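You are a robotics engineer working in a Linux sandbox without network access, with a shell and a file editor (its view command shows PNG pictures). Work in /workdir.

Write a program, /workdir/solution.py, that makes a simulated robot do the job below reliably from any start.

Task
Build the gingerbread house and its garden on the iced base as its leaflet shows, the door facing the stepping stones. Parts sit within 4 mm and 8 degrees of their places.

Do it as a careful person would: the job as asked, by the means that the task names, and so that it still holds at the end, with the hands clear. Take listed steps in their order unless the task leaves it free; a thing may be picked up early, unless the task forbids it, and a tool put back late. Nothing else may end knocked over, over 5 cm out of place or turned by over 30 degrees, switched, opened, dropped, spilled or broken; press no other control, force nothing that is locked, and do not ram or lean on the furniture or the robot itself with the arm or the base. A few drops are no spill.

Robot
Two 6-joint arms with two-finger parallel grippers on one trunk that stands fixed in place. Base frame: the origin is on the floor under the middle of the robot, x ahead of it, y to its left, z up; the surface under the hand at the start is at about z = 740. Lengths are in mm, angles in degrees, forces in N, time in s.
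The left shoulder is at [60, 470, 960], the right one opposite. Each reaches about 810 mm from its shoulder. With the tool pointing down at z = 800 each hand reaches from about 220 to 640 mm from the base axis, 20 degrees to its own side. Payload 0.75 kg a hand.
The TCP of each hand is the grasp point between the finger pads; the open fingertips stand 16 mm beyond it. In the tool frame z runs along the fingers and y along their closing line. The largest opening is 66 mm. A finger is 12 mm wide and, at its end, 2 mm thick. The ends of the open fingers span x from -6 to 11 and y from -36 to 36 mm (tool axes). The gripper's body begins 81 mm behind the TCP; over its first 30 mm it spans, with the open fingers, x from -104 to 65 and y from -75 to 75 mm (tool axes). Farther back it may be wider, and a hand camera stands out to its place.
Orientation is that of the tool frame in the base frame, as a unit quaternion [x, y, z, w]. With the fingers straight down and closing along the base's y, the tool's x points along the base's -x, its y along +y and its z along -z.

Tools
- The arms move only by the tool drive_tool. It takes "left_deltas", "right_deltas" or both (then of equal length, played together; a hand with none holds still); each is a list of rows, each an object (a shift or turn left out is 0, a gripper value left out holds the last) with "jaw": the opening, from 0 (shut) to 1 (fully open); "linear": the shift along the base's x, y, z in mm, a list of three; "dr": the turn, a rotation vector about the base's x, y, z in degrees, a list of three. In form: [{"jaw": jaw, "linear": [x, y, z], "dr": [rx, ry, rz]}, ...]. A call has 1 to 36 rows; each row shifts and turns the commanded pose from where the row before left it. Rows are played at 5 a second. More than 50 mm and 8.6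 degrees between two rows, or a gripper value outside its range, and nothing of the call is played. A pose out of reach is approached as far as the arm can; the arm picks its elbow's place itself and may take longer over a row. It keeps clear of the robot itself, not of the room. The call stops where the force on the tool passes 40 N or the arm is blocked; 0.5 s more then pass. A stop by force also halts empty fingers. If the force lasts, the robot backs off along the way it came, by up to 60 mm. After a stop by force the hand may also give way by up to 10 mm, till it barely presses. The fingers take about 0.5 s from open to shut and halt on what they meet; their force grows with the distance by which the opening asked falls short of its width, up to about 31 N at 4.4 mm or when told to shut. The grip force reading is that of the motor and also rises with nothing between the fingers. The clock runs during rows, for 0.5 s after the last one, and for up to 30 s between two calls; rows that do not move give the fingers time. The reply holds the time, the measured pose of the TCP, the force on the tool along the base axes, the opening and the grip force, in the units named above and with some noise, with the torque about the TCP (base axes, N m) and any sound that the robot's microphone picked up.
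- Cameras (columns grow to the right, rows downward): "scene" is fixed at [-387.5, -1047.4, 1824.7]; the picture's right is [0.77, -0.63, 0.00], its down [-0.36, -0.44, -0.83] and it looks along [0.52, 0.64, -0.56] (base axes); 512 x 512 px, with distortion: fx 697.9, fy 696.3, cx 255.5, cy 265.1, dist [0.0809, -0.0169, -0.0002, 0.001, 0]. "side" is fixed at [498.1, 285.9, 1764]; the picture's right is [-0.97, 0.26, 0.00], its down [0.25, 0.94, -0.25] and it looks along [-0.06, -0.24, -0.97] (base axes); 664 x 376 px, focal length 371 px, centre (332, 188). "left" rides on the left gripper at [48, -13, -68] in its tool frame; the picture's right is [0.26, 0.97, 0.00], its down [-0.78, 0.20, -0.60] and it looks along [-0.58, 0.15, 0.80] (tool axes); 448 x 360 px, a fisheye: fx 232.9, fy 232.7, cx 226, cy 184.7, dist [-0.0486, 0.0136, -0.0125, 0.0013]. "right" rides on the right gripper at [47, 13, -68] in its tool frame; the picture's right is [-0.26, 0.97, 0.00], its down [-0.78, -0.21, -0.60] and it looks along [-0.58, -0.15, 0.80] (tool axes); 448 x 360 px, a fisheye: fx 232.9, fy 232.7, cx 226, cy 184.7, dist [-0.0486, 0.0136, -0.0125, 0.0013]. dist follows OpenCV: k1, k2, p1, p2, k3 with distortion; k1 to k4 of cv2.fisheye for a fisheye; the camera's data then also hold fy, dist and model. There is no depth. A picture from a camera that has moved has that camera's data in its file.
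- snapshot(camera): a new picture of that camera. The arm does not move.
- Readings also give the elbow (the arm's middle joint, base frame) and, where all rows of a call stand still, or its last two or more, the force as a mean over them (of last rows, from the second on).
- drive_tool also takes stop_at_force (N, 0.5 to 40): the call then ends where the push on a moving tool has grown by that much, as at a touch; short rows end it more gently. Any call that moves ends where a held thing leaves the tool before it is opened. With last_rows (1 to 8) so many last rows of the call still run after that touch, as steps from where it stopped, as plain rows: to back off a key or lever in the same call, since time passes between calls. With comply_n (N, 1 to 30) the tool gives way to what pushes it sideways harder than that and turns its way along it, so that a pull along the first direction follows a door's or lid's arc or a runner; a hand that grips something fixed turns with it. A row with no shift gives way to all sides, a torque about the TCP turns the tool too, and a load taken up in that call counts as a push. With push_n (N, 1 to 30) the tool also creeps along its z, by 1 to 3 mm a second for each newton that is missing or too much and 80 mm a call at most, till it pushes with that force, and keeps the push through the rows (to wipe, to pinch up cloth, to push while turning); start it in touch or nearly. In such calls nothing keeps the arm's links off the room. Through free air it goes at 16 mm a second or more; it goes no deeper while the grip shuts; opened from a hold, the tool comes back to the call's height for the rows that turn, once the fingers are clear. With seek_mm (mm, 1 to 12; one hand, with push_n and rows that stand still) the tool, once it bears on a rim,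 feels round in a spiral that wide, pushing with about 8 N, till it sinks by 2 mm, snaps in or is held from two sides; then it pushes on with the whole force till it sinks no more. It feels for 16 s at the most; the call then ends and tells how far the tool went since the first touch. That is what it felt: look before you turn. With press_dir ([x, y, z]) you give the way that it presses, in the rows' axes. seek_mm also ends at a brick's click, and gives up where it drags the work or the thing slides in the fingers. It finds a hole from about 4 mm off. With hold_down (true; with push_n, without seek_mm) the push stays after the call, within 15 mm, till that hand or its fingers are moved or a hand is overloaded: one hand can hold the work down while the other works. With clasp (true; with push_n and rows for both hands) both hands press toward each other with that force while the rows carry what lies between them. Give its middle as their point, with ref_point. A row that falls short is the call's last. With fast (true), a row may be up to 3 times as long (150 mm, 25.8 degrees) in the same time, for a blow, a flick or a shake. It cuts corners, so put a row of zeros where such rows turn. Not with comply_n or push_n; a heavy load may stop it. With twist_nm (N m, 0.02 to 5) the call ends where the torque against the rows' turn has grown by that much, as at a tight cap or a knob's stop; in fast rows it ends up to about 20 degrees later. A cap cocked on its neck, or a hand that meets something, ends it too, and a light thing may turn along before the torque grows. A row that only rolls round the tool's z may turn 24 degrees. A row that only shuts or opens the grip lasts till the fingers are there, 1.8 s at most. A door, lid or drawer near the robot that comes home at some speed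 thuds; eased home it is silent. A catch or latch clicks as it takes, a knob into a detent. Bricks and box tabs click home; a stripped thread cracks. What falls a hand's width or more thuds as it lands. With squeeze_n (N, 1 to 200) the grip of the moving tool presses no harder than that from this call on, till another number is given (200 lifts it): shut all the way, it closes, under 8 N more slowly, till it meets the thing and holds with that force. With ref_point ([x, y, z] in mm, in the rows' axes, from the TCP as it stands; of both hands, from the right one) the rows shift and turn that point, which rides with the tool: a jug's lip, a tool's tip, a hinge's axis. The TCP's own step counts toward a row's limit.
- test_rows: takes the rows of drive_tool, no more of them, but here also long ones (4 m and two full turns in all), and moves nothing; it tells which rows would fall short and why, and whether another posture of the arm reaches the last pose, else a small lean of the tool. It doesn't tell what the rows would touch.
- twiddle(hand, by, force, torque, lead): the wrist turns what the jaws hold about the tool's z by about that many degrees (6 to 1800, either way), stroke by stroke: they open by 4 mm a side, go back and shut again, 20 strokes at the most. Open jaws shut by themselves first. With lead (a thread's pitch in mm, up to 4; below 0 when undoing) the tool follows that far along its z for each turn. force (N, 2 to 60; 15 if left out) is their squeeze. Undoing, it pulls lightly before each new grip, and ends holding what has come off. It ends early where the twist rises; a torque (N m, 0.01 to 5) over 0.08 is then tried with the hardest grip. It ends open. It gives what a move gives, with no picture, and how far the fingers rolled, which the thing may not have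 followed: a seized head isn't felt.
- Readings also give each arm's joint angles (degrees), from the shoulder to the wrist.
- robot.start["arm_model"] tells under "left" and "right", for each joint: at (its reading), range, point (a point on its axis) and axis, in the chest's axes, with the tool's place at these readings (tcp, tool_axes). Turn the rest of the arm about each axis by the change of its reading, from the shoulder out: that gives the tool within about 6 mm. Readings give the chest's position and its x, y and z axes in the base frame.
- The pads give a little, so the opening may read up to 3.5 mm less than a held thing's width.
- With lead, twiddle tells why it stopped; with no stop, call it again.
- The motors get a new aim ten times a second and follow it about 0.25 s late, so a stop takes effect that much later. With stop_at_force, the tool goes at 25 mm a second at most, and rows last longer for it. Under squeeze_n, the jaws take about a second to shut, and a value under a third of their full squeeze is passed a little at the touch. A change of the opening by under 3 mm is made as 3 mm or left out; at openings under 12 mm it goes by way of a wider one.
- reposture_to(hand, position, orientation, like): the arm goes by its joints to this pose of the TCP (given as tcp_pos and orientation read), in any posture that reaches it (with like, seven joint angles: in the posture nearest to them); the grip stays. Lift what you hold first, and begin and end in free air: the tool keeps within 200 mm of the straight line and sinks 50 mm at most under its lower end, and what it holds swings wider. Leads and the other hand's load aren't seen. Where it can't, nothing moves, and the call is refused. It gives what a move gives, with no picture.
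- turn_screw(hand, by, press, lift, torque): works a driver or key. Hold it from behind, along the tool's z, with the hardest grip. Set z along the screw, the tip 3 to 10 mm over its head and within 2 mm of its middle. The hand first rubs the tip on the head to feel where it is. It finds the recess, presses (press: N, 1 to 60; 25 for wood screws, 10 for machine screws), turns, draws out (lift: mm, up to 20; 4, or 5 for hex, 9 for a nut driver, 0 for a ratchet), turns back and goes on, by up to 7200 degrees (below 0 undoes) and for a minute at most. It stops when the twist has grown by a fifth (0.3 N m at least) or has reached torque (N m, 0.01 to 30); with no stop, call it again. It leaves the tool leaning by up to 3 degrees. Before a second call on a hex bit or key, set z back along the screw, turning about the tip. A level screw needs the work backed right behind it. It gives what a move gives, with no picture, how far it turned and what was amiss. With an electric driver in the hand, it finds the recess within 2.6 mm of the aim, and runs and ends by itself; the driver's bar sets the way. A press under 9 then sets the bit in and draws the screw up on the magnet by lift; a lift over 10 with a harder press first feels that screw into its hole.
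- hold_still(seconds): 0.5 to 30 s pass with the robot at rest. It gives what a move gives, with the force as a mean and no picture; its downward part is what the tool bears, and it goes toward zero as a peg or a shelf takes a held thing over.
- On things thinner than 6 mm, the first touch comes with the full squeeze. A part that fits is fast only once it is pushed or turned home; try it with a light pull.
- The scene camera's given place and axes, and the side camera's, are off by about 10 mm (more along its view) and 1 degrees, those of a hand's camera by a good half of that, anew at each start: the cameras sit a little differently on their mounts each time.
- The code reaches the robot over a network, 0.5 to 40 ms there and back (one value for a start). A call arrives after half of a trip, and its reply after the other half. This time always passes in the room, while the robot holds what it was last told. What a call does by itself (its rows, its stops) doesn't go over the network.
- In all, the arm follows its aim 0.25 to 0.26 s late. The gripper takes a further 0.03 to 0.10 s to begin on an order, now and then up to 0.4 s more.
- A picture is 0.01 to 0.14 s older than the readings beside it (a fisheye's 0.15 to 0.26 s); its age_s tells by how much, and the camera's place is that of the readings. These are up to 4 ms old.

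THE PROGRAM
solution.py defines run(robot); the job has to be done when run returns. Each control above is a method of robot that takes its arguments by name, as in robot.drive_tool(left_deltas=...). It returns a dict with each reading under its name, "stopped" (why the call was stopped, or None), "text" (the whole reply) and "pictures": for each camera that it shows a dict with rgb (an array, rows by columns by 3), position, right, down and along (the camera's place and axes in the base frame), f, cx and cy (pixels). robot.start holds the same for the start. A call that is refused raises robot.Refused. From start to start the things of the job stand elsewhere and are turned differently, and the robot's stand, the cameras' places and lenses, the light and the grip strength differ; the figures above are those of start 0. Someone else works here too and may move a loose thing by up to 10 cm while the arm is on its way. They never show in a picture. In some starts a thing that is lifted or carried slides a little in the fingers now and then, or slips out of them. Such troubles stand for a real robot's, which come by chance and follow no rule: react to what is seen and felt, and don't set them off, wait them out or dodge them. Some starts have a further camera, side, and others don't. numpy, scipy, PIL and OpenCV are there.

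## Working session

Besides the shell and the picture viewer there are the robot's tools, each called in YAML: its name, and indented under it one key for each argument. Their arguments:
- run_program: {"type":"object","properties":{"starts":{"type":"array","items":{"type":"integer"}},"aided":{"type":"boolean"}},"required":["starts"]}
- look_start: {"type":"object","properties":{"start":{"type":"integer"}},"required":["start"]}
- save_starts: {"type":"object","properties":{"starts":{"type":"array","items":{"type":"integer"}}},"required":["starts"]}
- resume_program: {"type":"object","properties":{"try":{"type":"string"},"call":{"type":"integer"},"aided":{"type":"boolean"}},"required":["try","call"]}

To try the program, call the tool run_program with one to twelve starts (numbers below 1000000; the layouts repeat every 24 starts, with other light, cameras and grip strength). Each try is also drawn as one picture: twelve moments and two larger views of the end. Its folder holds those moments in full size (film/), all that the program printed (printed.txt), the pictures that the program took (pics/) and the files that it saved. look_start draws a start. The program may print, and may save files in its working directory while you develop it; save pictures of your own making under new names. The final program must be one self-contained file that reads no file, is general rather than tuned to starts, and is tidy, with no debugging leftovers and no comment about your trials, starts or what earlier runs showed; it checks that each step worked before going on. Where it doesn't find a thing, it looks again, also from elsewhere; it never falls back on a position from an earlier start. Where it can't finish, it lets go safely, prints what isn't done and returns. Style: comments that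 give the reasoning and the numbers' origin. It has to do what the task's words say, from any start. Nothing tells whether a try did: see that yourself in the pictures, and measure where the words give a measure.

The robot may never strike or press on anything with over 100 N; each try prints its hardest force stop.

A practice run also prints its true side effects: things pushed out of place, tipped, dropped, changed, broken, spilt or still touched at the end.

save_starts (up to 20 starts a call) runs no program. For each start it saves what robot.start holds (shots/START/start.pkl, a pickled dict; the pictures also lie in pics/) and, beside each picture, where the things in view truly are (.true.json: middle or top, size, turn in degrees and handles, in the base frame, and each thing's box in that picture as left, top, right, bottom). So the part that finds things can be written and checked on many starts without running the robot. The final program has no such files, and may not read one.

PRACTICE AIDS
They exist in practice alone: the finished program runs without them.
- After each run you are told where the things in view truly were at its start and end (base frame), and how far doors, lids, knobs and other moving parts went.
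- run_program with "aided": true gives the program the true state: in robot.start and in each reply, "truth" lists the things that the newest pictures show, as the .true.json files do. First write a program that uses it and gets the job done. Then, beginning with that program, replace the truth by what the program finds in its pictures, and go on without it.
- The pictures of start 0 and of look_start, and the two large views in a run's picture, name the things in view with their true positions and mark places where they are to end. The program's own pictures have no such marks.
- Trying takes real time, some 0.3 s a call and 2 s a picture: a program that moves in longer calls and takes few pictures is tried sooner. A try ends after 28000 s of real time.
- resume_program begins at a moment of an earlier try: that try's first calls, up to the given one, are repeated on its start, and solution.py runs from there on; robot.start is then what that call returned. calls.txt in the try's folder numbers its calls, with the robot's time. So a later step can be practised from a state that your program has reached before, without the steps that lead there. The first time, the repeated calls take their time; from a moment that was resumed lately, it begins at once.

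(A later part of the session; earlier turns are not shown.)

```bash
cd /workdir && cat src/f_arm.py src/g_bench.py src/h_calibrate.py
```

```text
# ---------------------------------------------------------------------------------------------
# One arm
# ---------------------------------------------------------------------------------------------

# The full squeeze can crack a sweet. Plates need a firm hold, or they turn between the pads.
SQUEEZE, SQUEEZE_PLATE = 18.0, 28.0


class Arm(Chain):
    """Drives the true tool pose: the joint readings plus `zero`, which calibration finds."""
    # Measured against the readings: a joint sticks till its order leads it by so many degrees.
    STICK = np.array([0.15, 0.9, 0.35, 0.15, 0.19, 0.14])

    def __init__(self, robot, name):
        super().__init__(name)
        self.robot, self.name = robot, name
        self.zero, self.trim, self.stick = np.zeros(6), np.zeros(6), self.STICK
        self.load, self.hold = None, None   # the thing in the hand, and its pose in the tool frame
        self.width = 0.0   # of that thing, between the pads
        self.claim = None   # postures that the other arm has to keep out of
        self.read(robot.start)
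        picture = robot.start['pictures'][name]
        camera = shift(*picture['position'])
        camera[:3, :3] = Rotation.from_matrix(
            np.transpose([picture[axis] for axis in ('right', 'down', 'along')])).as_matrix()
        self.mount = self.given_mount = inverse(self.pose) @ camera
        self.home = shift(300, -300 * self.sign, 1000) @ aim(35 * self.sign)
        self.order, self.adrift = self.pose, True

    def read(self, reply):
        """The joint angles come rounded to 0.1 degrees; the tool's reading sharpens them."""
        q = np.delete(reply[f'{self.name}_joint angles'], 2)
        tool = shift(*reply[f'{self.name}_tcp_pos'])
        tool[:3, :3] = Rotation.from_quat(reply[f'{self.name}_orientation']).as_matrix()
        self.reading = q + np.linalg.lstsq(
            np.vstack([np.eye(6), self.jacobian(q)]),
            np.r_[np.zeros(6), difference(self.forward(q), tool)], rcond=None)[0]
        self.gap = reply[f'{self.name}_finger_gap']
        if self.load:
            self.load.pose = self.pose @ self.hold

    @property
    def q(self):
        return self.reading + self.zero

    @property
    def pose(self):
        return self.forward(self.q)

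    def balls(self, q=None, gap=None, loaded=True):
        """The hand, the forearm and the load as balls in the room, for one or many postures."""
        frames = self.links(self.q if q is None else q)
        hand = hand_balls(self.gap if gap is None else gap)
        if self.load and loaded:
            hand = np.vstack([hand, carried(self.hold, PART_BALLS[self.load.kind])])
        return np.concatenate([carried(frames[-1], hand), carried(frames[2], FOREARM_BALLS)], -2)

    def reserved(self):
        """The balls where the arm is, and where it has said that it is about to go."""
        postures = self.q if self.claim is None else np.vstack([self.q, self.claim])
        return self.balls(postures).reshape(-1, 4)

    def holds(self, width):
        """Whether the fingers stand on something that wide. The pads give by some millimetres."""
        return 0.6 * width - 2 < self.gap < width + 2.5

    def check_load(self):
        if self.load and not self.holds(self.width):
            self.load.lost, self.load = True, None
            raise Trouble(f'the {self.name} hand has lost its load')

    def take_up(self):
        """After a stop the commanded pose is unknown; an absolute move on the spot settles it."""
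        try:
            self.read(self.robot.reposture_to(
                hand=self.name, position=self.order[:3, 3].tolist(),
                orientation=Rotation.from_matrix(self.order[:3, :3]).as_quat().tolist(),
                like=np.insert(self.reading, 2, 0).tolist()))
            self.adrift = False
        except self.robot.Refused:
            pass   # too near the other hand: the feedback bridges the offset till next time

    def play(self, orders, gap=None, **options):
        """Send poses (as the robot reads them) as rows."""
        rows = []
        for order in orders:
            step, self.order = difference(self.order, order), order
            count = int(max(norm(step[:3]) / 49, norm(step[3:]) / 8.5)) + 1
            row = {'linear': (step[:3] / count).tolist(), 'dr': (step[3:] / count).tolist()}
            rows += [row if gap is None else {**row, 'jaw': min(gap / OPEN, 1.0)}] * count
        for first in range(0, len(rows), 36):
            reply = self.robot.drive_tool(**{f'{self.name}_deltas': rows[first:first + 36]},
                                          **options)
            self.read(reply)
            if reply['stopped']:
                self.order, self.adrift = self.forward(self.reading), True
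            self.check_load()
            if reply['stopped']:
                raise Trouble(f'the {self.name} arm was stopped: {reply["stopped"]}')

    def order_for(self, q, lead=0.0):
        """The order that holds the joints at q, where shoulder and elbow sag under the arm."""
        frames = self.links(q)
        levers = [norm(frames[-1][..., :2, 3] + 3 * frames[4][..., :2, 3]
                       - 4 * frames[k][..., :2, 3]) / 4 for k in (1, 2)]
        sag = np.multiply.outer(levers[0], [0, -0.002, 0, 0, 0, 0])
        sag += np.multiply.outer(levers[1], [0, 0, -0.0014, 0, 0, 0])
        return self.forward(q - self.zero + sag + self.trim + lead)

    def follow(self, path, gap=None, free=True):
        """Go through joint postures, one a row, leading each joint by its friction.

        In free air, what a joint misses by tells its sag and its friction at this place.
        """
        ways = np.transpose([courses(steps) for steps in np.diff([self.q, *path], axis=0).T])
        orders = list(self.order_for(path, self.stick * ways))
        # The last row takes the lead off again, or the joints would creep on.
        self.play(orders + [orders[-1], self.order_for(path[-1])], gap)
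        if free:
            miss = 0.25 * np.clip(path[-1] - self.q, -0.6, 0.6)
            self.trim += miss
            self.stick = np.clip(self.stick + miss * ways[-1], 0.5 * self.STICK, 2 * self.STICK)

    def straight(self, pose, pace):
        """Postures along the straight line to a pose, `pace` mm a row and slower at its end."""
        step = difference(self.pose, pose)
        rows = max(norm(step[:3]) / pace, norm(step[3:]) / min(pace, 7.0))
        return self.solve(np.array([moved(self.pose, step * share) for share in eased(rows)]))

    def glide(self, pose, pace=10.0, free=True):
        self.follow(self.straight(pose, pace), free=free)

    def settle(self, pose, within):
        """Try again, a few times at most. Each try scatters by 0.7 mm sideways and 1 mm in height."""
        for _ in range(3):
            if norm(difference(self.pose, pose) * [1, 1, 0.6, 1, 1, 1]) > within:
                self.follow(self.solve(pose)[None])

    def grip(self, gap, squeeze=SQUEEZE):
        self.play([self.order], gap, squeeze_n=squeeze)


def courses(steps):
    """For each of a joint's steps: the way it is going, or 0 where it hardly goes anywhere."""
    runs = np.r_[0, np.cumsum(np.diff(np.sign(steps)) != 0)]
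    return np.clip(np.bincount(runs, steps)[runs] / 0.05, -1, 1)


def eased(rows):
    """Shares of a way that takes `rows` rows at full speed, with a soft start and a softer end."""
    speeds = np.r_[0.4, 0.75, np.ones(int(max(np.ceil(rows - 2.4), 0))), 0.7, 0.4, 0.15]
    speeds = speeds if rows > 1.2 else np.array([0.5, 0.5, 0.2])
    return np.cumsum(speeds) / speeds.sum()


# ---------------------------------------------------------------------------------------------
# The bench: what stands where, and how the arms get about without touching it
# ---------------------------------------------------------------------------------------------

def ball_gaps(a, b):
    """The least gap between each cloud of balls in a and the one cloud b."""
    squares = (a[..., None, :3] ** 2).sum(-1) + (b[:, :3] ** 2).sum(-1) - 2 * a[..., :3] @ b[:, :3].T
    return (np.sqrt(np.maximum(squares, 0)) - a[..., 3:] - b[:, 3]).min((-1, -2))


def gap_to(balls, things):
    """The least gap between each cloud of balls and these things, as far as it is under 30 mm."""
    points, gaps = balls[..., :3], np.full(balls.shape[:-2], 30.0)
    low, high = points.reshape(-1, 3).min(0) - 70, points.reshape(-1, 3).max(0) + 70
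    for thing in things:
        if norm(thing.centre - np.clip(thing.centre, low, high)) < norm(thing.size):
            gaps = np.minimum(gaps, (thing.distance(points) - balls[..., 3]).min(-1))
    return gaps


def from_side(way, weight=0.06):
    """A wish for Bench.post: to be seen from that direction."""
    return lambda ways, _: weight * angle_between(ways, way)


class Bench:
    ROOMY = 22.0   # the gap kept on free moves: the arm strays up to 10 mm from its path

    def __init__(self, robot):
        self.robot = robot
        self.arms = [Arm(robot, name) for name in ('left', 'right')]
        self.things = []
        self.base = self.rack = None
        # Till the table is surveyed: keep over the tallest part, and short of a leaning leaflet.
        self.floor, self.far_end, self.left_end = TABLE + 115, 650.0, np.inf
        self.balance = {arm: np.ones(3, np.float32) for arm in self.arms}

    def other(self, arm):
        return self.arms[arm is self.arms[0]]

    def standing(self, *but):
        """The things that are in no hand."""
        loads = [arm.load for arm in self.arms]
        return [thing for thing in self.things if thing not in but and thing not in loads]

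    def clearance(self, balls, things):
        """The least gap between each cloud of balls and the room with these things in it."""
        x, y, z = np.moveaxis(balls[..., :3], -1, 0)
        gaps = np.minimum(z - self.floor, np.maximum(x - 170, z - 835))   # the robot's platform
        gaps = np.minimum(gaps, np.hypot(x - 20, y) - 60)                 # and its post
        gaps = np.minimum(gaps, 0.9 * (self.far_end - x) + 0.42 * (z - TABLE))
        # To the left of the rack stands someone else's work, up to 80 mm high.
        beside = np.maximum(self.left_end - y, 310 - x)
        gaps = np.minimum(gaps, np.maximum(beside, z - TABLE - 80))
        return np.minimum((gaps - balls[..., 3]).min(-1), gap_to(balls, things))

    def room_for(self, arm, q, gap=None, mind_other=True):
        """The gap that an arm would have in each posture, from the room and the other arm."""
        balls = arm.balls(q, gap)
        gaps = self.clearance(balls, self.standing())
        return np.minimum(gaps, ball_gaps(balls, self.other(arm).reserved())) if mind_other else gaps

    def detours(self, arm, goal):
        """Lists of postures through which a way may lead, the plainest first."""
        def off(pose, up, back):
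            return [arm.solve(arm.lifted(pose @ shift(z=-back), up))] if up or back else []

        ends = [(0, 0), (50, 0), (0, 50), (110, 0), (50, 70)]
        for first, last in sorted(itertools.product(ends, ends), key=np.sum):
            yield off(arm.pose, *first) + off(goal, *last)
        random = np.random.default_rng(0)
        for spread in np.linspace(0, 1, 24):
            first, last = (off(pose, random.uniform(10, 90), random.uniform(0, 70))[0]
                           for pose in (arm.pose, goal))
            middle = (first + last) / 2 + random.normal(size=6) * 25 * spread
            middle[:3] += (arm.solve(arm.home) - middle)[:3] * random.uniform(0.3, 1)
            yield [first, np.clip(middle, JOINT_LOW, JOINT_HIGH), last]

    def way(self, arm, goal, gap, roomy):
        """Joint postures, one a row, that lead to the goal pose clear of everything, or None.

        Near its ends, where it is slow, a way may be as tight as those ends are.
        """
        start, end = arm.q, arm.solve(goal)
        width = max(arm.gap, gap or 0)
        tight = self.room_for(arm, np.array([start, end]), width) - 2.5
        for corners in self.detours(arm, goal) if self.room_for(arm, end, gap) > 0 else []:
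            corners = np.array([start, *corners, end])
            fine = np.vstack([np.linspace(a, b, int(np.abs(b - a).max() / 2) + 2)[:-1]
                              for a, b in zip(corners[:-1], corners[1:])] + [end])
            poses = arm.forward(fine)
            shifts = norm(np.diff(poses[:, :3, 3], axis=0))
            turns = np.degrees(norm(np.diff(poses[:, :3, :3], axis=0).reshape(-1, 9)) / np.sqrt(2))
            gone = np.r_[0, np.cumsum(np.maximum(shifts, 2 * turns))]
            leeway = 0.25 * np.maximum(np.array([gone, gone[-1] - gone]) - 45, 0)
            needed = np.minimum(roomy, (tight[:, None] + leeway).min(0))
            if all((self.room_for(arm, fine[k::5], width) >= needed[k::5]).all()
                   for k in (0, 2, 4) if k < len(fine)):
                pace = np.interp(needed[1:], (6, self.ROOMY), (0.3, 1))
                rows = np.max([shifts / 44, turns / 7.6, np.abs(np.diff(fine, axis=0)).max(1) / 10],
                              axis=0)
                rows = np.r_[0, np.cumsum(rows / pace + 1e-6)]
                at = eased(rows[-1]) * rows[-1]
                return np.transpose([np.interp(at, rows, joint) for joint in fine.T])
        return None

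    def travel(self, arm, goal, gap=None, shoo=True, must=True):
        """A free move. The other arm goes home first if it is in the way and may be shooed."""
        other = self.other(arm)
        if arm.adrift and self.room_for(arm, arm.q) > self.ROOMY:
            arm.take_up()
        crowded = shoo and ball_gaps(arm.balls(arm.solve(goal), gap), other.balls()) < self.ROOMY
        path = None if crowded else self.way(arm, goal, gap, self.ROOMY)
        if path is None and shoo:
            with contextlib.suppress(Trouble):
                self.send_home(other)
            path = self.way(arm, goal, gap, self.ROOMY)
        if path is None and must:
            path = self.way(arm, goal, gap, self.ROOMY / 2)
        if path is not None:
            arm.trim *= 0.6   # what was learnt at one spot holds only in part at the next
            arm.follow(path, gap)
        elif must:
            raise Trouble(f'no free way for the {arm.name} arm')
        return path is not None

    def send_home(self, arm):
        if norm(difference(arm.pose, arm.home)) > 25:
            self.travel(arm, arm.home, shoo=False)

    def snap(self, arm):
        """A picture from where the arm stands. The still row first brings fresh readings."""
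        arm.play([arm.order])
        picture = self.robot.snapshot(camera=arm.name)['pictures'][arm.name]
        hands = np.vstack([arm.balls(loaded=False)[:2 * len(FINGER)],
                           self.other(arm).balls(loaded=False)])
        view = View(picture, arm.pose @ arm.mount, hands)
        view.balance = self.balance[arm]
        return view

    def look(self, *args, **options):
        return self.snap(self.post(*args, **options))

    def post(self, spots, arms=None, distances=(170, 220, 280), wish=from_side(Z), but=(), shoo=True):
        """Send an empty hand to the best place from which its camera sees these points.

        `wish` adds a cost, in seconds of travel, for each way to the eye and its posture.
        """
        spots = np.reshape(spots, (-1, 3))
        distance, slope, bearing, roll = grid(distances, (5, 20, 35, 50, 65, 80), span(0, 330, 30),
                                              span(0, 330, 30))
        # The fingers fill the picture's lower half, so the middle goes 16 degrees above its axis.
        cameras = (shift(*spots.mean(0)) @ turn(2, bearing) @ turn(1, slope) @ shift(z=distance)
                   @ turn(0, 180) @ turn(2, roll) @ turn(0, -16))
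        offers = []
        for arm in arms or [arm for arm in self.arms if not arm.load]:
            poses = cameras @ inverse(arm.mount)
            index = np.flatnonzero(arm.slack(poses) > 5)
            q = arm.solve(poses[index])
            costs = np.abs(q - arm.q).max(1) / 45 + (distance[index] - distances[0]) / 25
            costs += wish(unit(cameras[index, :3, 3] - spots.mean(0)), q)
            offers += [(cost, i, self.arms.index(arm), poses[i], False)
                       for cost, i in zip(costs, index)]
        # Each offer is weighed roughly, then with what hides the points, then tried.
        heapq.heapify(offers)
        things, sight, tries = [t for t in self.things if t not in but], {}, 0
        while offers and tries < 14:
            cost, i, side, pose, weighed = heapq.heappop(offers)
            arm = self.arms[side]
            q, blockers = arm.solve(pose), self.other(arm).balls(loaded=False)
            if not weighed:
                if (side, i // 12) not in sight:
                    sight[side, i // 12] = in_sight(cameras[i, :3, 3], spots, blockers, things).mean()
                if sight[side, i // 12] > 0.15 and self.room_for(arm, q, OPEN, not shoo) > self.ROOMY:
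                    crowded = ball_gaps(arm.balls(q, OPEN), blockers) < self.ROOMY
                    cost += 8 * (1 - sight[side, i // 12]) + 3 * crowded
                    heapq.heappush(offers, (cost, i, side, pose, True))
            elif self.travel(arm, pose, OPEN, shoo, must=False):
                return arm
            else:
                tries += 1
        raise Trouble('no place to look from')


# ---------------------------------------------------------------------------------------------
# Calibration on the iced base
# ---------------------------------------------------------------------------------------------

class Calibration:
    """Finds each arm's joint offsets and camera mount from many views of the base.

    The task gives the tool as 2 to 6 degrees off its readings and a hand camera as some
    millimetres and half a degree off its mount; DOUBT shares that out over the twelve unknowns.
    """
    DOUBT = np.array([1.2, 0.5, 0.5, 2.5, 1.5, 2.5, 4.0, 4.0, 8.0, 0.6, 0.6, 0.6])
    SCATTER = np.array([0.3, 0.3, 0.3, 0.06, 0.06, 0.06])   # of a pose, due to the readings

    def __init__(self, arms):
        self.arms, self.sightings, self.values = arms, [], np.zeros(25)
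        self.moves = [0]   # the sightings before which the base has been moved

    def add(self, arm, view, fit):
        """Take in one fit of the base, update the arms and return the base's pose."""
        weights = np.linalg.cholesky(np.linalg.inv(
            np.linalg.inv(fit.information + 1e-3 * np.eye(6)) + np.diag(self.SCATTER ** 2))).T
        self.sightings.append((self.arms.index(arm), arm.reading, weights, fit.pose,
                               inverse(fit.pose) @ view.pose))
        worst, result = self.solve(self.moves)
        if worst > 6:   # someone has moved the base: find out when
            splits = [self.moves + [k] for k in range(self.moves[-1] + 1, len(self.sightings))]
            for moves in splits:
                trial = self.solve(moves)[1]
                if trial.cost < result.cost - 15:
                    result, self.moves = trial, moves
        self.values = result.x[:25]
        for each, values in zip(self.arms, self.values[:24].reshape(2, 12)):
            each.zero, each.mount = values[:6], each.given_mount @ nudge(values[6:])
        return flat(*result.x[-3:], TABLE + self.values[24])

    def base_moved(self):
        self.moves = sorted({*self.moves, len(self.sightings)})

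    def solve(self, moves):
        side, readings, weights, rough, seen = (np.array(a) for a in zip(*self.sightings))
        stay = np.searchsorted(moves, np.arange(len(side)), 'right') - 1

        def errors(values):
            cameras = np.zeros((len(side), 4, 4))
            for k, (arm, own) in enumerate(zip(self.arms, values[:24].reshape(2, 12))):
                cameras[side == k] = (arm.forward(readings[side == k] + own[:6])
                                      @ arm.given_mount @ nudge(own[6:]))
            places = flat(*values[25:].reshape(-1, 3)[stay].T, TABLE + values[24])
            off = seen @ inverse(cameras) @ places
            turns = np.degrees(off[:, [2, 0, 1], [1, 2, 0]] - off[:, [1, 2, 0], [2, 0, 1]]) / 2
            misfit = np.einsum('nij,nj->ni', weights, np.c_[off[:, :3, 3], turns])
            return np.r_[values[:25] / np.r_[self.DOUBT, self.DOUBT, 1.0], misfit.ravel()]

        first = np.c_[rough[moves, :2, 3], yaw_of(rough[moves])]
        result = least_squares(errors, np.r_[self.values, first.ravel()], method='lm')
        return np.abs(result.fun).max(), result
```

```bash
cd /workdir && cat src/i_survey.py src/j_grasps.py
```

```text
# ---------------------------------------------------------------------------------------------
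# Finding things
# ---------------------------------------------------------------------------------------------

class Surveyor(Bench):
    """The bench, with the means to find out what stands where."""
    # Points to look at so that the pictures cover all of the table that the arms can reach.
    LOOKOUTS = [(500, -40), (290, -40), (660, -130), (660, -360), (470, -230), (480, -420),
                (280, -330), (280, 180), (430, 290), (610, 270)]

    def __init__(self, robot):
        super().__init__(robot)
        self.calibration = Calibration(self.arms)
        self.missing = [kind for kind, _ in PARTS]   # the parts whose place is not known
        self.overviews = 0

    def base_in(self, view):
        """The base's pose in one view, free in all six ways: the camera's own errors go in too."""
        others = self.standing(self.base) + [arm.load for arm in self.arms if arm.load]
        if self.base:
            fit = Fit('base', self.base.pose, [view], [4, 4, 3, 1, 1, 1.5], others)
            if fit.match > 0.75 and fit.count > 60:
                return fit
        fits = [Fit('base', pose, [view], [8, 8, 12, 4, 4, 2])
                for pose in sweep('base', flat(0, 0, 0), [view])]
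        fits = [fit for fit in fits if fit.match > 0.7 and fit.count > 90]
        return max(fits, key=lambda fit: fit.match * fit.count, default=None)

    def calibrate(self, rounds):
        """Look at the base from postures as unlike each other as may be."""
        for arm in self.arms:
            seen, lookouts = [], itertools.cycle([(520, -30), (480, 90), (520, -130), (360, 0)])

            def unlike(ways, q):
                apart = [norm((q - earlier) * [1.5, 1.5, 1, 1, 1, 0.5]) for earlier in seen]
                steep = angle_between(ways, Z)
                return np.maximum(steep - 35, 0) / 4 - (np.min(apart, 0) / 12 if seen else 0)

            fit = self.base
            for _ in range(rounds + 5):
                spot = np.r_[self.base.centre[:2] if fit else next(lookouts), TABLE + BASE_TOP + 1]
                view = self.look(spot, [arm], (215, 260, 340) if fit else (300, 380), unlike)
                fit = self.base_in(view)
                if fit:
                    seen.append(arm.q)
                    self.place_base(self.calibration.add(arm, view, fit))
                    self.weigh_colours(arm, view, fit)
                if len(seen) == rounds:
                    break
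            else:
                raise Trouble('the iced base was not found')

    def weigh_colours(self, arm, view, fit):
        """The icing is white: it tells the camera's colour cast."""
        x, y = grid(span(-120, 120, 12), span(-84, 84, 12))
        points = apply(fit.pose, np.c_[x, y, 0 * x + BASE_TOP])
        pixels = view.project(points[view.shows(points, self.standing(self.base))])
        rgb = sample(view.rgb, pixels[None])[0]
        rgb = rgb[(rgb.max(1) < 250) & (rgb[:, 2] > np.median(rgb[:, 2]) - 15)]
        if len(rgb) > 20:
            self.balance[arm] = (self.balance[arm] + np.median(rgb[:, 1:2] / rgb, axis=0)) / 2

    def place_base(self, pose):
        if not self.base:
            self.base = Thing('base', pose)
            self.things.append(self.base)
        for thing in self.things:
            if thing.seat is not None:
                thing.pose = pose @ thing.seat
        self.base.pose = pose

    def fit(self, kind, guess, views, but=(), loose=1.0):
        """Fit a thing that rests on something: it slides and turns more than it tips or rises."""
        pivot, spread = shift(*Thing(kind, guess).centre), [3, 3, 1, 1.5, 1.5, 3]
        if kind in PLATES and guess[2, 2] > 0.9:   # in a slot
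            pivot, spread = guess, [3, 1, 0.7, 3, 1, 1.5]
        elif kind == 'lollipop':
            pivot, spread = shift(*guess[:3, 3]), [3, 3, 2, 6, 6, 6]
        elif kind not in RESTS:
            spread = [3, 3, 0.2, 0.03, 0.03, 2]
        others = [thing for thing in self.things if thing not in but]
        return Fit(kind, guess, views, loose * np.array(spread), others, pivot)

    def survey(self):
        """Find the kit's holders and all its parts."""
        self.things, views = [self.base], self.overview()
        guesses = flat(*grid(span(730, 930, 4), span(-150, 250, 4)), 0)   # it faces the robot
        self.things.append(self.best_fit(
            'leaflet', guesses[[agreements('leaflet', guesses, views, 3).argmax()]], views).thing)
        rack = self.find_rack(views).thing
        self.things.append(rack)
        self.far_end, self.left_end = np.inf, rack.centre[1] + 125
        self.things.append(self.find_block(views).thing)
        self.rack = rack
        self.find_missing(views)
        self.floor = TABLE

    def overview(self):
        """Pictures of the whole table, each time from other places."""
        offset = 45 * bool(self.overviews) * turn(2, 137.5 * self.overviews)[:3, 0]
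        views, self.overviews = [], self.overviews + 1
        for spot in self.LOOKOUTS:
            with contextlib.suppress(Trouble):
                views.append(self.look([*spot, TABLE + 20] + offset, distances=(260, 300, 340)))
        return views

    def best_fit(self, kind, guesses, views, but=()):
        fits = [self.fit(kind, guess, views, but) for guess in guesses]
        if not fits or max(fit.match for fit in fits) < 0.25:
            raise Trouble(f'the {kind} was not found')
        return max(fits, key=lambda fit: fit.match)

    def find_rack(self, views, but=()):
        """Adds slanting views to the list: from above, a plate in the rack is a mere line."""
        others = [thing for thing in self.things if thing not in but]
        for rough in sweep('rack', flat(0, 0, 0), views, others, 1):
            inward = rough[:3, 0] * -np.sign(rough[0, 0])
            views += [self.look(rough[:3, 3] - depth * inward + 50 * Z, distances=(200, 240, 280),
                                wish=from_side(Z + lean * inward, 0.4))
                      for depth, lean in ((-110, 1.1), (-60, 0.6), (20, 0.6), (100, 0.6))]
            # One slot looks like the next, so only the rack's ends tell where its middle is.
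            return self.best_fit('rack', rough @ shift(span(-82, 82, 41)), views[-4:], but)
        raise Trouble('the rack was not found')

    def find_block(self, views, but=()):
        others = [thing for thing in self.things if thing not in but]
        guesses = sweep('block', flat(0, 0, 0), views, others, 3, self.resting_on(False, 30, but))
        return self.best_fit('block', guesses, views, but)

    def find_base(self, views, but=()):
        others = [thing for thing in self.things if thing not in but]
        return self.best_fit('base', sweep('base', flat(0, 0, 0), views, others), views, but)

    def find_missing(self, views):
        racked = [kind for kind in PLATES if kind in self.missing]
        for fit in self.racked(racked, views):
            if fit.thing.kind in self.missing and self.vacant(fit.thing):
                self.missing.remove(fit.thing.kind)
                self.things.append(fit.thing)
        for kind in sorted(self.missing, key=lambda kind: kind == 'stem'):   # the faintest is last
            with contextlib.suppress(Trouble):
                self.things.append(Thing(kind, self.search(kind, views)))
                self.missing.remove(kind)

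    def resting_on(self, holder, margin=4.0, but=()):
        """Tells where something can lie: on the bare table, or else on a holder's bare top."""
        things = self.standing(*but)

        def allowed(ground):
            low, high = (ground * [1, 1, 0] + (TABLE + height) * Z for height in (3, 24))
            if holder:
                taken = [t.distance(high, margin) < margin for t in things if t.kind in RESTS]
                return ~np.any(taken, axis=0) & np.any(
                    [t.distance(low, 0.1) <= 0 for t in things if t.kind in HOLDERS], axis=0)
            return np.all([t.distance(low, margin) >= margin for t in things]
                          + [ground[..., 1] < self.left_end], axis=0)
        return allowed

    def racked(self, kinds, views):
        """Fits of plates that stand in the rack's slots, best first."""
        views, fits = sorted(views, key=lambda view: norm(view.eye - self.rack.centre))[:5], []
        for kind, slot in itertools.product(kinds, RACK_SLOTS):
            room = 100 - SOLIDS[kind][0].size[0]
            places, leans = grid(span(-room, room, 2.5), (-6, 0, 6))
            poses = self.rack.pose @ flat(slot, places, 90, 5) @ turn(0, leans)
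            scores = agreements(kind, poses, views, 2)
            while scores.max() > 12:
                best = scores.argmax()
                scores[np.abs(places - places[best]) < (105 - room) * 1.2] = 0
                fits.append(self.fit(kind, poses[best], views))
        # A third of the samples find some edge by chance; what counts is how many more do.
        return sorted((fit for fit in fits if fit.match > 0.35),
                      key=lambda fit: (0.35 - fit.match) * fit.count)

    def lying(self, kind, views):
        """Batches of poses at which a part may lie, the likeliest ways of lying first."""
        for holder in (True, False) if kind in ('cap', 'candy stick') else (False, True):
            level, allowed = TABLE + 19 * holder, self.resting_on(holder)
            for rest in RESTS[kind]:
                yield sweep(kind, raised(rest, level), views, self.things, 4, allowed)
            if kind == 'lollipop':   # over an edge or leaning in the block's hole: go by its ball
                for height, lean in [(BALL_RADIUS, 75)] + [(30, 25)] * holder:
                    for ball in sweep(kind, shift(z=level + height), views, self.things, 1,
                                      allowed):
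                        yield ball @ turn(2, span(0, 340, 20)) @ turn(0, lean)

    def search(self, kind, views):
        """The pose of a part of this kind that is not among the known things."""
        def nearest(spot):
            return [view for view in sorted(views, key=lambda view: norm(view.eye - spot))
                    if view.shows(spot[None])[0]][:3]

        batches = ([self.fit(kind, guess, nearest(Thing(kind, guess).centre)) for guess in batch]
                   for batch in self.lying(kind, views))
        for fits in batches:
            fits = [fit for fit in fits if fit.match > 0.3 and self.vacant(fit.thing)]
            for fit in sorted(fits, key=lambda fit: -fit.match)[:2]:
                fit = self.confirm(fit)
                if fit:
                    return fit.pose
        raise Trouble(f'a {kind} was not found')

    def vacant(self, part):
        """Whether a part can be there without passing through a known one."""
        points = apply(part.pose, PART_BALLS[part.kind][:, :3])
        return all((thing.distance(points) < 2.0).mean() < 0.2 for thing in self.things
                   if thing.kind not in HOLDERS)

    def confirm(self, fit):
        """Bear a fit out by a close look."""
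        try:
            view = self.look(fit.thing.centre)
        except Trouble:
            return None
        fit = self.fit(fit.thing.kind, fit.pose, [view] + fit.views[:1])
        return fit if fit.match > 0.45 else None


# ---------------------------------------------------------------------------------------------
# The ways to hold each kind
# ---------------------------------------------------------------------------------------------

# The turns that leave a part looking the same.
SPINS = turn(2, span(0, 345, 15))
SYMMETRY = {kind: turn(2, [0, 180]) for kind in PLATES}
SYMMETRY.update({'roof': shift()[None], 'lollipop': SPINS, 'stem': SPINS, 'cap': SPINS,
                 'candy stick': np.vstack([SPINS, SPINS @ turn(0, 180)])})


def fingertips(past=0.0):
    """Turns a frame into a tool pose whose fingertips reach `past` beyond that frame's origin."""
    return shift(-TIP_X, 0, np.asarray(past) - TIP_Z)


class Grasps:
    """Tool poses in a part's frame, with the part's width there and a cost for a poor hold.

    Each stands for all that its part's symmetry makes of it, as the hand cannot tell those apart.
    """

    def __init__(self, kind, *sets):
        tools, widths, costs = (np.concatenate(column) for column in zip(*sets))
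        balls = carried(tools, hand_balls(widths + 6))
        free = (Thing(kind, shift()).distance(balls[..., :3], 20) - balls[..., 3]).min(-1) > 0.5
        self.kind, self.tools, self.widths, self.costs = kind, tools[free], widths[free], costs[free]

    def around(self, pose):
        """The tool poses at a part, by grasp and by symmetry."""
        return pose @ SYMMETRY[self.kind] @ self.tools[:, None]


def by_faces(solid):
    """A plate between the pads, from any side. Off its middle, a push turns it in the grip."""
    step = max(solid.size[0] / 4, 6.5)
    tilts = np.r_[span(-60, 60, 10), span(80, 280, 20)]
    x, z, tilt, roll = grid(step * np.arange(4), span(6, 2 * solid.size[2], 0.8 * step), tilts,
                            (0, 180))
    tools = shift(x, 0, z) @ aim(0, tilt, roll) @ fingertips()
    across, back = grid((-4, 0, 4), (1, 5, 9, 13, 17))
    pad = apply(tools, np.c_[TIP_X + across, 0 * back, TIP_Z - back])
    inside = solid.planar(pad[..., 0], pad[..., 2]) < 0
    cover, root = inside.mean(1), apply(tools, [TIP_X, 0, TIP_Z - 30])
    keep = (cover > 0.55) & (inside[:, back < 6].mean(1) > 0.8)
    keep &= solid.planar(root[:, 0], root[:, 2]) > -3   # no deeper than the hand backs off
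    costs = 4 * (1 - cover) + np.abs(pad[..., 0].mean(1)) / 12
    return tools[keep], np.full(keep.sum(), solid.thick), costs[keep]


def by_rim(solid):
    """A plate that has fallen flat, between two places on its rim that face each other."""
    points, normals = along(np.vstack([solid.outline, solid.outline[:1]]), 6)
    i, j = np.nonzero(norm(points[:, None] - points) > 0)
    line = points[i] - points[j]
    slant = np.maximum(angle_between(line, normals[i]), angle_between(-line, normals[j]))
    middle = (points[i] + points[j]) / 2
    costs = 6 + slant / 6 + norm(middle - solid.centre[::2]) / 10
    good = np.flatnonzero((slant < 24) & (norm(line) < OPEN - 5) & (middle[:, 0] >= 0)
                          & (solid.planar(*middle.T) < -2))
    pick, tilt = grid(good[np.argsort(costs[good])[:40]], (-30, -15, 0, 15, 30))
    past = solid.thick / 2 - 1 - TIP_HALF * np.abs(np.sin(np.radians(tilt)))
    frames = shift(middle[pick, 0], 0, middle[pick, 1]) @ turn(0, 90)
    tools = frames @ aim(heading(line[pick]) - 90, tilt) @ fingertips(past)
    return (np.vstack([tools, tools @ shift(2 * TIP_X) @ turn(2, 180)]),
            np.tile(norm(line[pick]), 2), np.tile(costs[pick], 2))


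def about_axis(width, heights, pasts, tilts, bearings=(0,), rolls=(0, 180), axis=(0, 0, 0)):
    """A round part, at these heights on its axis. The farther past that, the safer the hold."""
    height, past, bearing, tilt, roll = grid(heights, pasts, bearings, tilts, rolls)
    tools = shift(*axis[:2], height) @ aim(bearing, tilt, roll) @ fingertips(past)
    return tools, np.full(len(tools), width), 0.4 * (max(pasts) - past) + 0.02 * np.abs(height)


GRASPS = {kind: Grasps(kind, by_faces(SOLIDS[kind][0]), by_rim(SOLIDS[kind][0])) for kind in PLATES}
GRASPS.update({kind: Grasps(kind, about_axis(*how)) for kind, how in {
    'roof': (19.0, [17], [2, 5], [0, 10, 20, *span(30, 54, 4)], span(0, 345, 15), (0, 180), KNOB),
    'candy stick': (9.0, [0, -22], [1, 2.5, 4], span(40, 140, 10)),
    'lollipop': (23.0, [0], [4], span(0, 110, 5), [0], span(0, 345, 15)),
    'stem': (17.0, [18, 22], [3, 6], span(0, 130, 5)),
    'cap': (28.0, [5], [1, 2, 3], [*span(0, 50, 5), *span(130, 180, 10)])}.items()})
```

```bash
cd /workdir && cat src/k_plan.py
```

```text
# ---------------------------------------------------------------------------------------------
# Planning: which hand takes a part and how, and where the holders must stand for that
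# ---------------------------------------------------------------------------------------------
# Costs are in rough units of risk; an endless cost means that it cannot be done.

BACK = 42.0   # the hand comes and goes along its fingers from this far
HAND_OVER, RELAY = 6.0, 9.0
# The heights over its seat at which a part can catch on something: the rim of a slot or hole,
# the walls' top and the ends of the two notches, the footed tree's tips and the end of its slit,
# the stem's pin. A roof and the candy stick are just laid on.
GATES = {kind: [SLOT_DEPTH] for kind in RESTS}
GATES.update({'window gable': [51, 27.7, 23], 'door gable': [51, 27.7, 23],
              'pointed tree': [57, 29], 'cap': [9.6], 'roof': [], 'candy stick': []})
ENTRY = {kind: max(gates, default=5) for kind, gates in GATES.items()}
FOOT = {'wall': 54, 'footed tree': 15, 'fence': 25}   # half the length that goes into a slot


def strain(arm, tools, rise=25.0):
    """The cost of working at tool poses, by how near the joints come to their limits."""
    costs = np.full(tools.shape[:-2], np.inf)
    steep = tools[..., 2, 2] < -0.4   # any flatter and the wrist would touch the table
    tools = tools[steep]
    slack = np.min([arm.slack(poses) for poses in
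                    (tools, tools @ shift(z=-BACK), raised(tools, rise))], axis=0)
    costs[steep] = np.where(slack > 0, 7 * np.exp(-slack / 12) + 2 + 2 * tools[:, 2, 2], np.inf)
    return costs


def crowding(tools, widths, things, clearance=gap_to):
    """The cost of working at tool poses, by how near the slightly opened hand comes to things.

    Fingertips may all but touch what a part lies on; the hand's body keeps 6 mm more, also on
    its way in and out.
    """
    body = np.vstack([BODY + [0, 0, -back, 6] for back in (0, 25, 50)])
    balls = np.concatenate([carried(tools, hand_balls(widths + 7)[..., :-len(BODY), :]),
                            carried(tools, body)], -2)
    gaps = clearance(balls, things) if len(tools) else np.zeros(0)
    return np.where(gaps > 0.3, 4 * np.exp(-gaps / 2.5), np.inf)


def best_pass(held, width, grasps, costs, able=True):
    """The cheapest grasp for the other hand that keeps clear of a hand at `held` on the part."""
    tools = grasps.around(shift())
    able = able & (angle_between(tools[..., :3, 2], held[:3, 2]) > 55)
    costs = np.where(able, costs[:, None], np.inf)
    giver = carried(held, hand_balls(width + 16))
    giver[-len(BODY):, 3] += 8
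    order = np.argsort(costs, axis=None)[:min(np.isfinite(costs).sum(), 600)]
    for batch in np.array_split(order, len(order) // 40 + 1) if len(order) else []:
        rows, columns = np.unravel_index(batch, costs.shape)
        gaps = ball_gaps(carried(tools[rows, columns], hand_balls(grasps.widths[rows] + 16)), giver)
        total = np.where(gaps > 3.5, costs[rows, columns] + 4 * np.exp(-gaps / 5), np.inf)
        if np.isfinite(total.min()):
            row, column = rows[total.argmin()], columns[total.argmin()]
            return total.min(), tools[row, column], grasps.widths[row]
    return np.inf, None, None


def swept(holder, step):
    """Points on a holder's rim all along a shift."""
    x, y = SOLIDS[holder.kind][0].size[:2]
    rim = along(np.array([(x, -y), (x, y), (-x, y), (-x, -y), (x, -y)]), 12)[0]
    rim = np.vstack([rim, np.transpose(grid((-x, x), (-y, y)))])
    rim = apply(holder.pose, np.insert(rim, 2, 3, axis=1))
    return rim + np.linspace(0, 1, int(norm(step) / 12) + 2)[:, None, None] * step


class Planner(Surveyor):
    def __init__(self, robot):
        super().__init__(robot)
        self.seatings = self.ways_to_seat()

    @staticmethod
    def ways_to_seat():
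        """For each part of the leaflet: its grasps, in the base's frame, that the rest leaves free."""
        built, seatings = [Thing('base', shift())], []
        for kind, seat in PARTS:
            grasps = GRASPS[kind]
            tools = grasps.around(seat)
            rows, columns = np.nonzero(tools[..., 2, 2] < -0.55)
            costs = crowding(tools[rows, columns], grasps.widths[rows], built) + grasps.costs[rows]
            keep = np.flatnonzero(costs < costs.min() + 4)
            keep = np.random.default_rng(0).permutation(keep)[:220]   # a sample tells enough
            seatings.append((rows[keep], tools[rows, columns][keep], costs[keep]))
            built.append(Thing(kind, seat))
        return seatings

    def loose(self, kind):
        return [thing for thing in self.standing() if thing.kind == kind and thing.seat is None]

    def effort(self, arm, tools, widths, but, rise=25.0):
        """The cost for an arm to work at tool poses among all standing things but one."""
        costs = strain(arm, tools, rise)
        able = np.isfinite(costs)
        if able.any():
            forearms = carried(arm.links(arm.solve(tools[able]))[2], FOREARM_BALLS)
            costs[able] += np.where(self.clearance(forearms, self.standing(but)) > 10, 0, np.inf)
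            costs[able] += crowding(tools[able], np.broadcast_to(widths, able.shape)[able],
                                    self.standing(but), self.clearance)
        return costs

    def offers(self, arm, kind, pose, but=None, rise=25.0, extra=0.0):
        """The costs, by grasp and symmetry, for an arm to hold a part at a pose."""
        grasps = GRASPS[kind]
        costs = np.outer(grasps.costs + extra, np.ones(len(SYMMETRY[kind])))
        rows = np.isfinite(costs[:, 0])
        costs[rows] += self.effort(arm, grasps.around(pose)[rows], grasps.widths[rows, None], but,
                                   rise)
        return costs

    def seat_costs(self, kind, seat):
        """For each arm, the cost of seating a part with each grasp."""
        return {arm: self.offers(arm, kind, self.base.pose @ seat, rise=ENTRY[kind] + 25).min(1)
                for arm in self.arms}

    def plan_pick(self, things, seat_costs):
        """The cheapest way to get one of these parts on its way: (thing, arm, grasp, width)."""
        best = (np.inf, None)
        for thing, arm in itertools.product(things, self.arms):
            grasps, costs = GRASPS[thing.kind], self.offers(arm, thing.kind, thing.pose, thing)
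            tools = grasps.around(shift())[np.arange(len(costs)), costs.argmin(1)]
            costs, passed = costs.min(1), seat_costs[self.other(arm)]
            least = min(each.min() for each in seat_costs.values())
            totals = costs + np.minimum(seat_costs[arm], least + 25)   # or by some detour
            for row in np.argsort(costs)[:160] if thing.kind in PLATES else []:
                if costs[row] + HAND_OVER + passed.min() >= min(totals.min(), best[0]):
                    break
                totals[row] = min(totals[row], costs[row] + HAND_OVER
                                  + best_pass(tools[row], grasps.widths[row], grasps, passed)[0])
            row = totals.argmin()
            if totals[row] < best[0]:
                best = totals[row], (thing, arm, tools[row], grasps.widths[row])
        return best[1]

    def plan_seating(self, arm, pose):
        """The cost of putting the load down at a pose, and the like pose that suits its hold best."""
        poses = pose @ SYMMETRY[arm.load.kind]
        costs = self.effort(arm, poses @ inverse(arm.hold), arm.width, None,
                            ENTRY[arm.load.kind] + 15)
        return costs.min(), poses[costs.argmin()]

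    def plan_entry(self, arm, pose):
        """The poses by which the load goes down into its seat: for each stage a list of them.

        A slot leaves 0.6 mm of play to each side, no more than the arm scatters. So a plate goes
        in with one corner first, which needs a true aim only across the slot. It then slides up
        to the slot's end and is set level, guided by the slot.
        """
        foot = FOOT.get(arm.load.kind)
        stages = [[raised(pose, gate - 4)] for gate in GATES[arm.load.kind]]
        if foot:
            shares = np.array([1, -1, 0.5, -0.5, 0.01])   # of a tilt that lifts the far end 8 mm
            sides, tilts = np.sign(shares), shares * np.degrees(np.arcsin(4 / foot))
            inside, at_end = (stages[0][0] @ shift(sides * (foot + gap)) @ turn(1, tilts)
                              @ shift(-sides * foot) for gap in (-2.5, 2))
            costs = self.effort(arm, inside @ inverse(arm.hold), arm.width, None)
            best = np.argmin(np.minimum(costs, 50) - 6 * np.abs(shares))
            stages = [[inside[best]], [at_end[best], stages[0][0] @ shift(2 * sides[best])]]
        return stages + [[raised(pose, -2)]]

    def plan_pass(self, arm, seat_costs, taker_only=False):
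        """The other hand's grasp on the load: one that seats it, or else lets it be passed back."""
        grasps, held, taker = GRASPS[arm.load.kind], inverse(arm.hold), self.other(arm)
        able = True
        if taker_only:   # the load stays where it is
            tools = grasps.around(arm.load.pose)
            able = np.minimum(taker.slack(tools), taker.slack(tools @ shift(z=-BACK - 15))) > 0
        _, tool, width = best_pass(held, arm.width, grasps, seat_costs[taker], able)
        costs = grasps.costs.copy()
        for _ in range(40 if tool is None else 0):
            _, tool, width = best_pass(held, arm.width, grasps, costs, able)
            if tool is None or best_pass(tool, width, grasps, seat_costs[arm])[1] is not None:
                break
            like = angle_between(grasps.around(shift())[..., :3, 2], tool[:3, 2]).min(1) < 5
            costs[like] = np.inf
        if tool is None:
            raise Trouble(f'the {arm.load.kind} cannot be passed on')
        return tool, width

    def plan_meeting(self, arm, grasp, width):
        """Where a hand holds its load out for the other's grasp: low, and not over the house."""
        taker = self.other(arm)
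        x, y, z, bearing, tilt, roll = grid((270, 350, 430, 510), span(-180, 180, 90), (880, 940),
                                            span(15, 105, 30), (30, 50, 70, 90), span(0, 330, 30))
        gives = shift(x, y, z) @ aim(arm.sign * bearing, tilt, roll)
        takes = gives @ arm.hold @ grasp
        slack = np.min([each.slack(poses @ shift(z=-back)) for back in (0, BACK + 15)
                        for each, poses in ((arm, gives), (taker, takes))], axis=0)
        costs = 7 * np.exp(-slack / 12) + (z - 880) / 60
        costs += 3 * (self.base.distance(np.c_[x, y, 0 * z + TABLE + 9], 30) < 30)
        costs += np.abs(arm.solve(gives) - arm.q).max(1) / 90
        for i in np.argsort(np.where(slack > 3, costs, np.inf))[:min((slack > 3).sum(), 400)]:
            giving = arm.balls(arm.solve(gives[i]))
            taking = taker.balls(taker.solve(takes[i] @ shift(z=[0, -BACK - 15])), width + 16)
            forearms = len(FOREARM_BALLS)
            if min(self.clearance(giving, self.standing()),
                   self.clearance(taking, self.standing()).min(),
                   ball_gaps(taking[:, -forearms:], giving).min(),
                   ball_gaps(taking, giving[-forearms:]).min()) > self.ROOMY + 5:
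                return gives[i]
        raise Trouble('the hands have nowhere to meet')

    def plan_put_down(self, arm, seat_costs=None, keep_off=()):
        """A free spot for the load, from where it can be taken to its seat (if costs are given)."""
        load = arm.load
        x, y = grid(span(220, 670, 30), span(-330, 480, 30))
        spots = np.c_[x, y, 0 * x + TABLE + 8]
        margin = (norm(load.size[:2]) if load.kind == 'roof' else norm(load.size)) + 20
        free = np.all([thing.distance(spots, margin) >= margin
                       for thing in self.standing() + list(keep_off)], axis=0)
        spots = spots[free & (y < self.left_end - margin)]
        takers = [each for each in self.arms if seat_costs and np.isfinite(seat_costs[each]).any()]
        far = [norm(spots - each.shoulder) for each in self.arms]
        remote = np.maximum(far[self.arms.index(arm)], np.min(
            [far[self.arms.index(each)] for each in takers or [arm]], axis=0))
        offers = []
        for spot in spots[np.argsort(np.abs(remote - 520))][:40]:
            for rest, yaw in itertools.product(RESTS[load.kind], span(0, 330, 30)):
                cost, pose = self.plan_seating(arm, flat(*spot[:2], yaw) @ rest)
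                if np.isfinite(cost) and takers:
                    cost += min(self.offers(each, load.kind, pose, extra=seat_costs[each]).min()
                                for each in takers)
                if np.isfinite(cost):
                    offers.append((cost + 3 * (rest is not RESTS[load.kind][0]), pose))
            if len(offers) > 25:
                break
        if not offers:
            raise Trouble(f'no free spot for the {load.kind}')
        return min(offers, key=lambda offer: offer[0])[1]

    def riders(self, holder):
        """The things that stand in or lie on a holder."""
        return [thing for thing in self.standing(holder) if thing.kind in RESTS
                and holder.distance(np.r_[thing.centre[:2], TABLE + 9][None], 1)[0] <= 0
                and thing.centre[2] > TABLE + 18]

    def in_the_way(self, holder, step, others):
        """The things that a holder would come too near on a shift."""
        rim, hits = swept(holder, step), []
        for thing in others:
            gaps = thing.distance(np.vstack([rim, rim + 11 * Z]), 30).min(1)
            if gaps.min() < (min(14.0, gaps[0] - 1.5) if thing.kind not in RESTS else 22.0):
                hits.append(thing)
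        return hits

    def plan_site(self, holder, costs_at, keep_off=()):
        """The best shift for a holder, and the loose things that must first leave its way."""
        x, y = grid(span(-300, 60, 20), span(-160, 160, 20))
        steps = np.c_[x, y, 0 * x]
        others = self.standing(holder, *self.riders(holder)) + list(keep_off)
        near, right, _ = swept(holder, 0 * Z)[0].min(0)
        # It stays clear of the robot's platform, of the table's end and of the work on the left.
        steps = steps[(x >= min(205 - near, 0)) & (y >= min(-330 - right, 0))
                      & (y <= max(self.left_end - 110 - holder.centre[1], 0))]
        hits = [self.in_the_way(holder, step, others) if norm(step) else [] for step in steps]
        able = [i for i, hit in enumerate(hits) if all(thing.kind in RESTS for thing in hit)]
        costs = costs_at(shift(*steps[able].T) @ holder.pose) + [
            RELAY * len(hits[i]) + norm(steps[i]) / 40 + 5 * (norm(steps[i]) > 0) for i in able]
        return steps[able[costs.argmin()]], hits[able[costs.argmin()]]

    def rack_costs(self):
        """Gives the cost, for poses of the rack, of taking its plates out. Any miss costs 100."""
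        ways = []
        for thing in self.riders(self.rack):
            costs = np.repeat(GRASPS[thing.kind].costs, len(SYMMETRY[thing.kind]))
            tools = GRASPS[thing.kind].around(thing.pose).reshape(-1, 4, 4)
            widths = np.repeat(GRASPS[thing.kind].widths, len(SYMMETRY[thing.kind]))
            steep = tools[:, 2, 2] < -0.6
            costs = costs[steep] + crowding(tools[steep], widths[steep], [self.rack])
            ways.append(inverse(self.rack.pose) @ tools[steep][costs < costs.min() + 1.5])
        return lambda poses: sum(
            np.minimum(strain(self.arms[0], poses[:, None] @ tools).min(1), 100) for tools in ways)

    def base_costs(self):
        """Gives the cost, for poses of the base, of building the rest. Any miss costs 100."""
        done = [thing.seat for thing in self.things if thing.seat is not None]
        jobs, left = [], {kind: itertools.cycle(self.loose(kind) or [None]) for kind in RESTS}
        for (kind, seat), seating in zip(PARTS, self.seatings):
            if not any(norm(seat[:3, 3] - other[:3, 3]) < 1 for other in done):
                thing = next(left[kind])
                picks = [strain(arm, GRASPS[kind].around(thing.pose)).min(1) if thing else
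                         np.zeros(len(GRASPS[kind].costs)) for arm in self.arms]
                detour = min(np.min(picks), 7) + (HAND_OVER if kind in PLATES else RELAY + 6)
                jobs.append((ENTRY[kind] + 25, seating, np.minimum(picks, detour)))

        def costs_at(poses):
            total = np.zeros(len(poses))
            for rise, (rows, tools, costs), picks in jobs:
                tools = poses[:, None] @ tools
                room = self.clearance(carried(tools, BODY[[0, 6, 9, 12]]), []) > 8
                total += np.min([np.where(room, strain(arm, tools, rise) + costs + pick[rows], 100)
                                 for arm, pick in zip(self.arms, picks)], axis=(0, 2)).clip(0, 100)
            return total
        return costs_at

    def plan_drag(self, holder, step):
        """The arm, and the pose in a free slot, with which to drag a holder by a step."""
        slots = SLOTS if holder is self.base else [(x, 0, 8.2, 186) for x in RACK_SLOTS]
        top = SOLIDS[holder.kind][-1].half[-1, 1]
        tools = []
        for x, y, length, width in slots:
            reach = max(length, width) / 2 - 13
            place, tilt, roll = grid(np.linspace(-reach, reach, int(reach / 5) + 1),
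                                     span(-45, 45, 15), (0, 180))
            tools.append(flat(x, y, 90 * (width > length), top) @ shift(place) @ aim(0, tilt, roll))
        tools = holder.pose @ np.vstack(tools)
        # Pulled off its middle, a holder swings round; pushed from behind, it swerves.
        lever = (tools[:, :3, 3] - holder.centre) @ np.transpose([unit(step), np.cross(Z, unit(step))])
        costs = np.abs(lever[:, 1]) / 6 + np.maximum(-lever[:, 0], 0) / 12
        tools, others = tools @ fingertips(), self.standing(holder)
        costs += crowding(raised(tools, -3), np.zeros(len(tools)), others, self.clearance)
        costs += crowding(moved(tools, step), np.zeros(len(tools)),
                          self.standing(holder, *self.riders(holder)), self.clearance)
        costs = np.array([costs + strain(arm, tools) + strain(arm, moved(tools, step))
                          for arm in self.arms])
        if not np.isfinite(costs.min()):
            raise Trouble(f'no slot of the {holder.kind} is in reach')
        side, best = np.unravel_index(costs.argmin(), costs.shape)
        return self.arms[side], tools[best]
```

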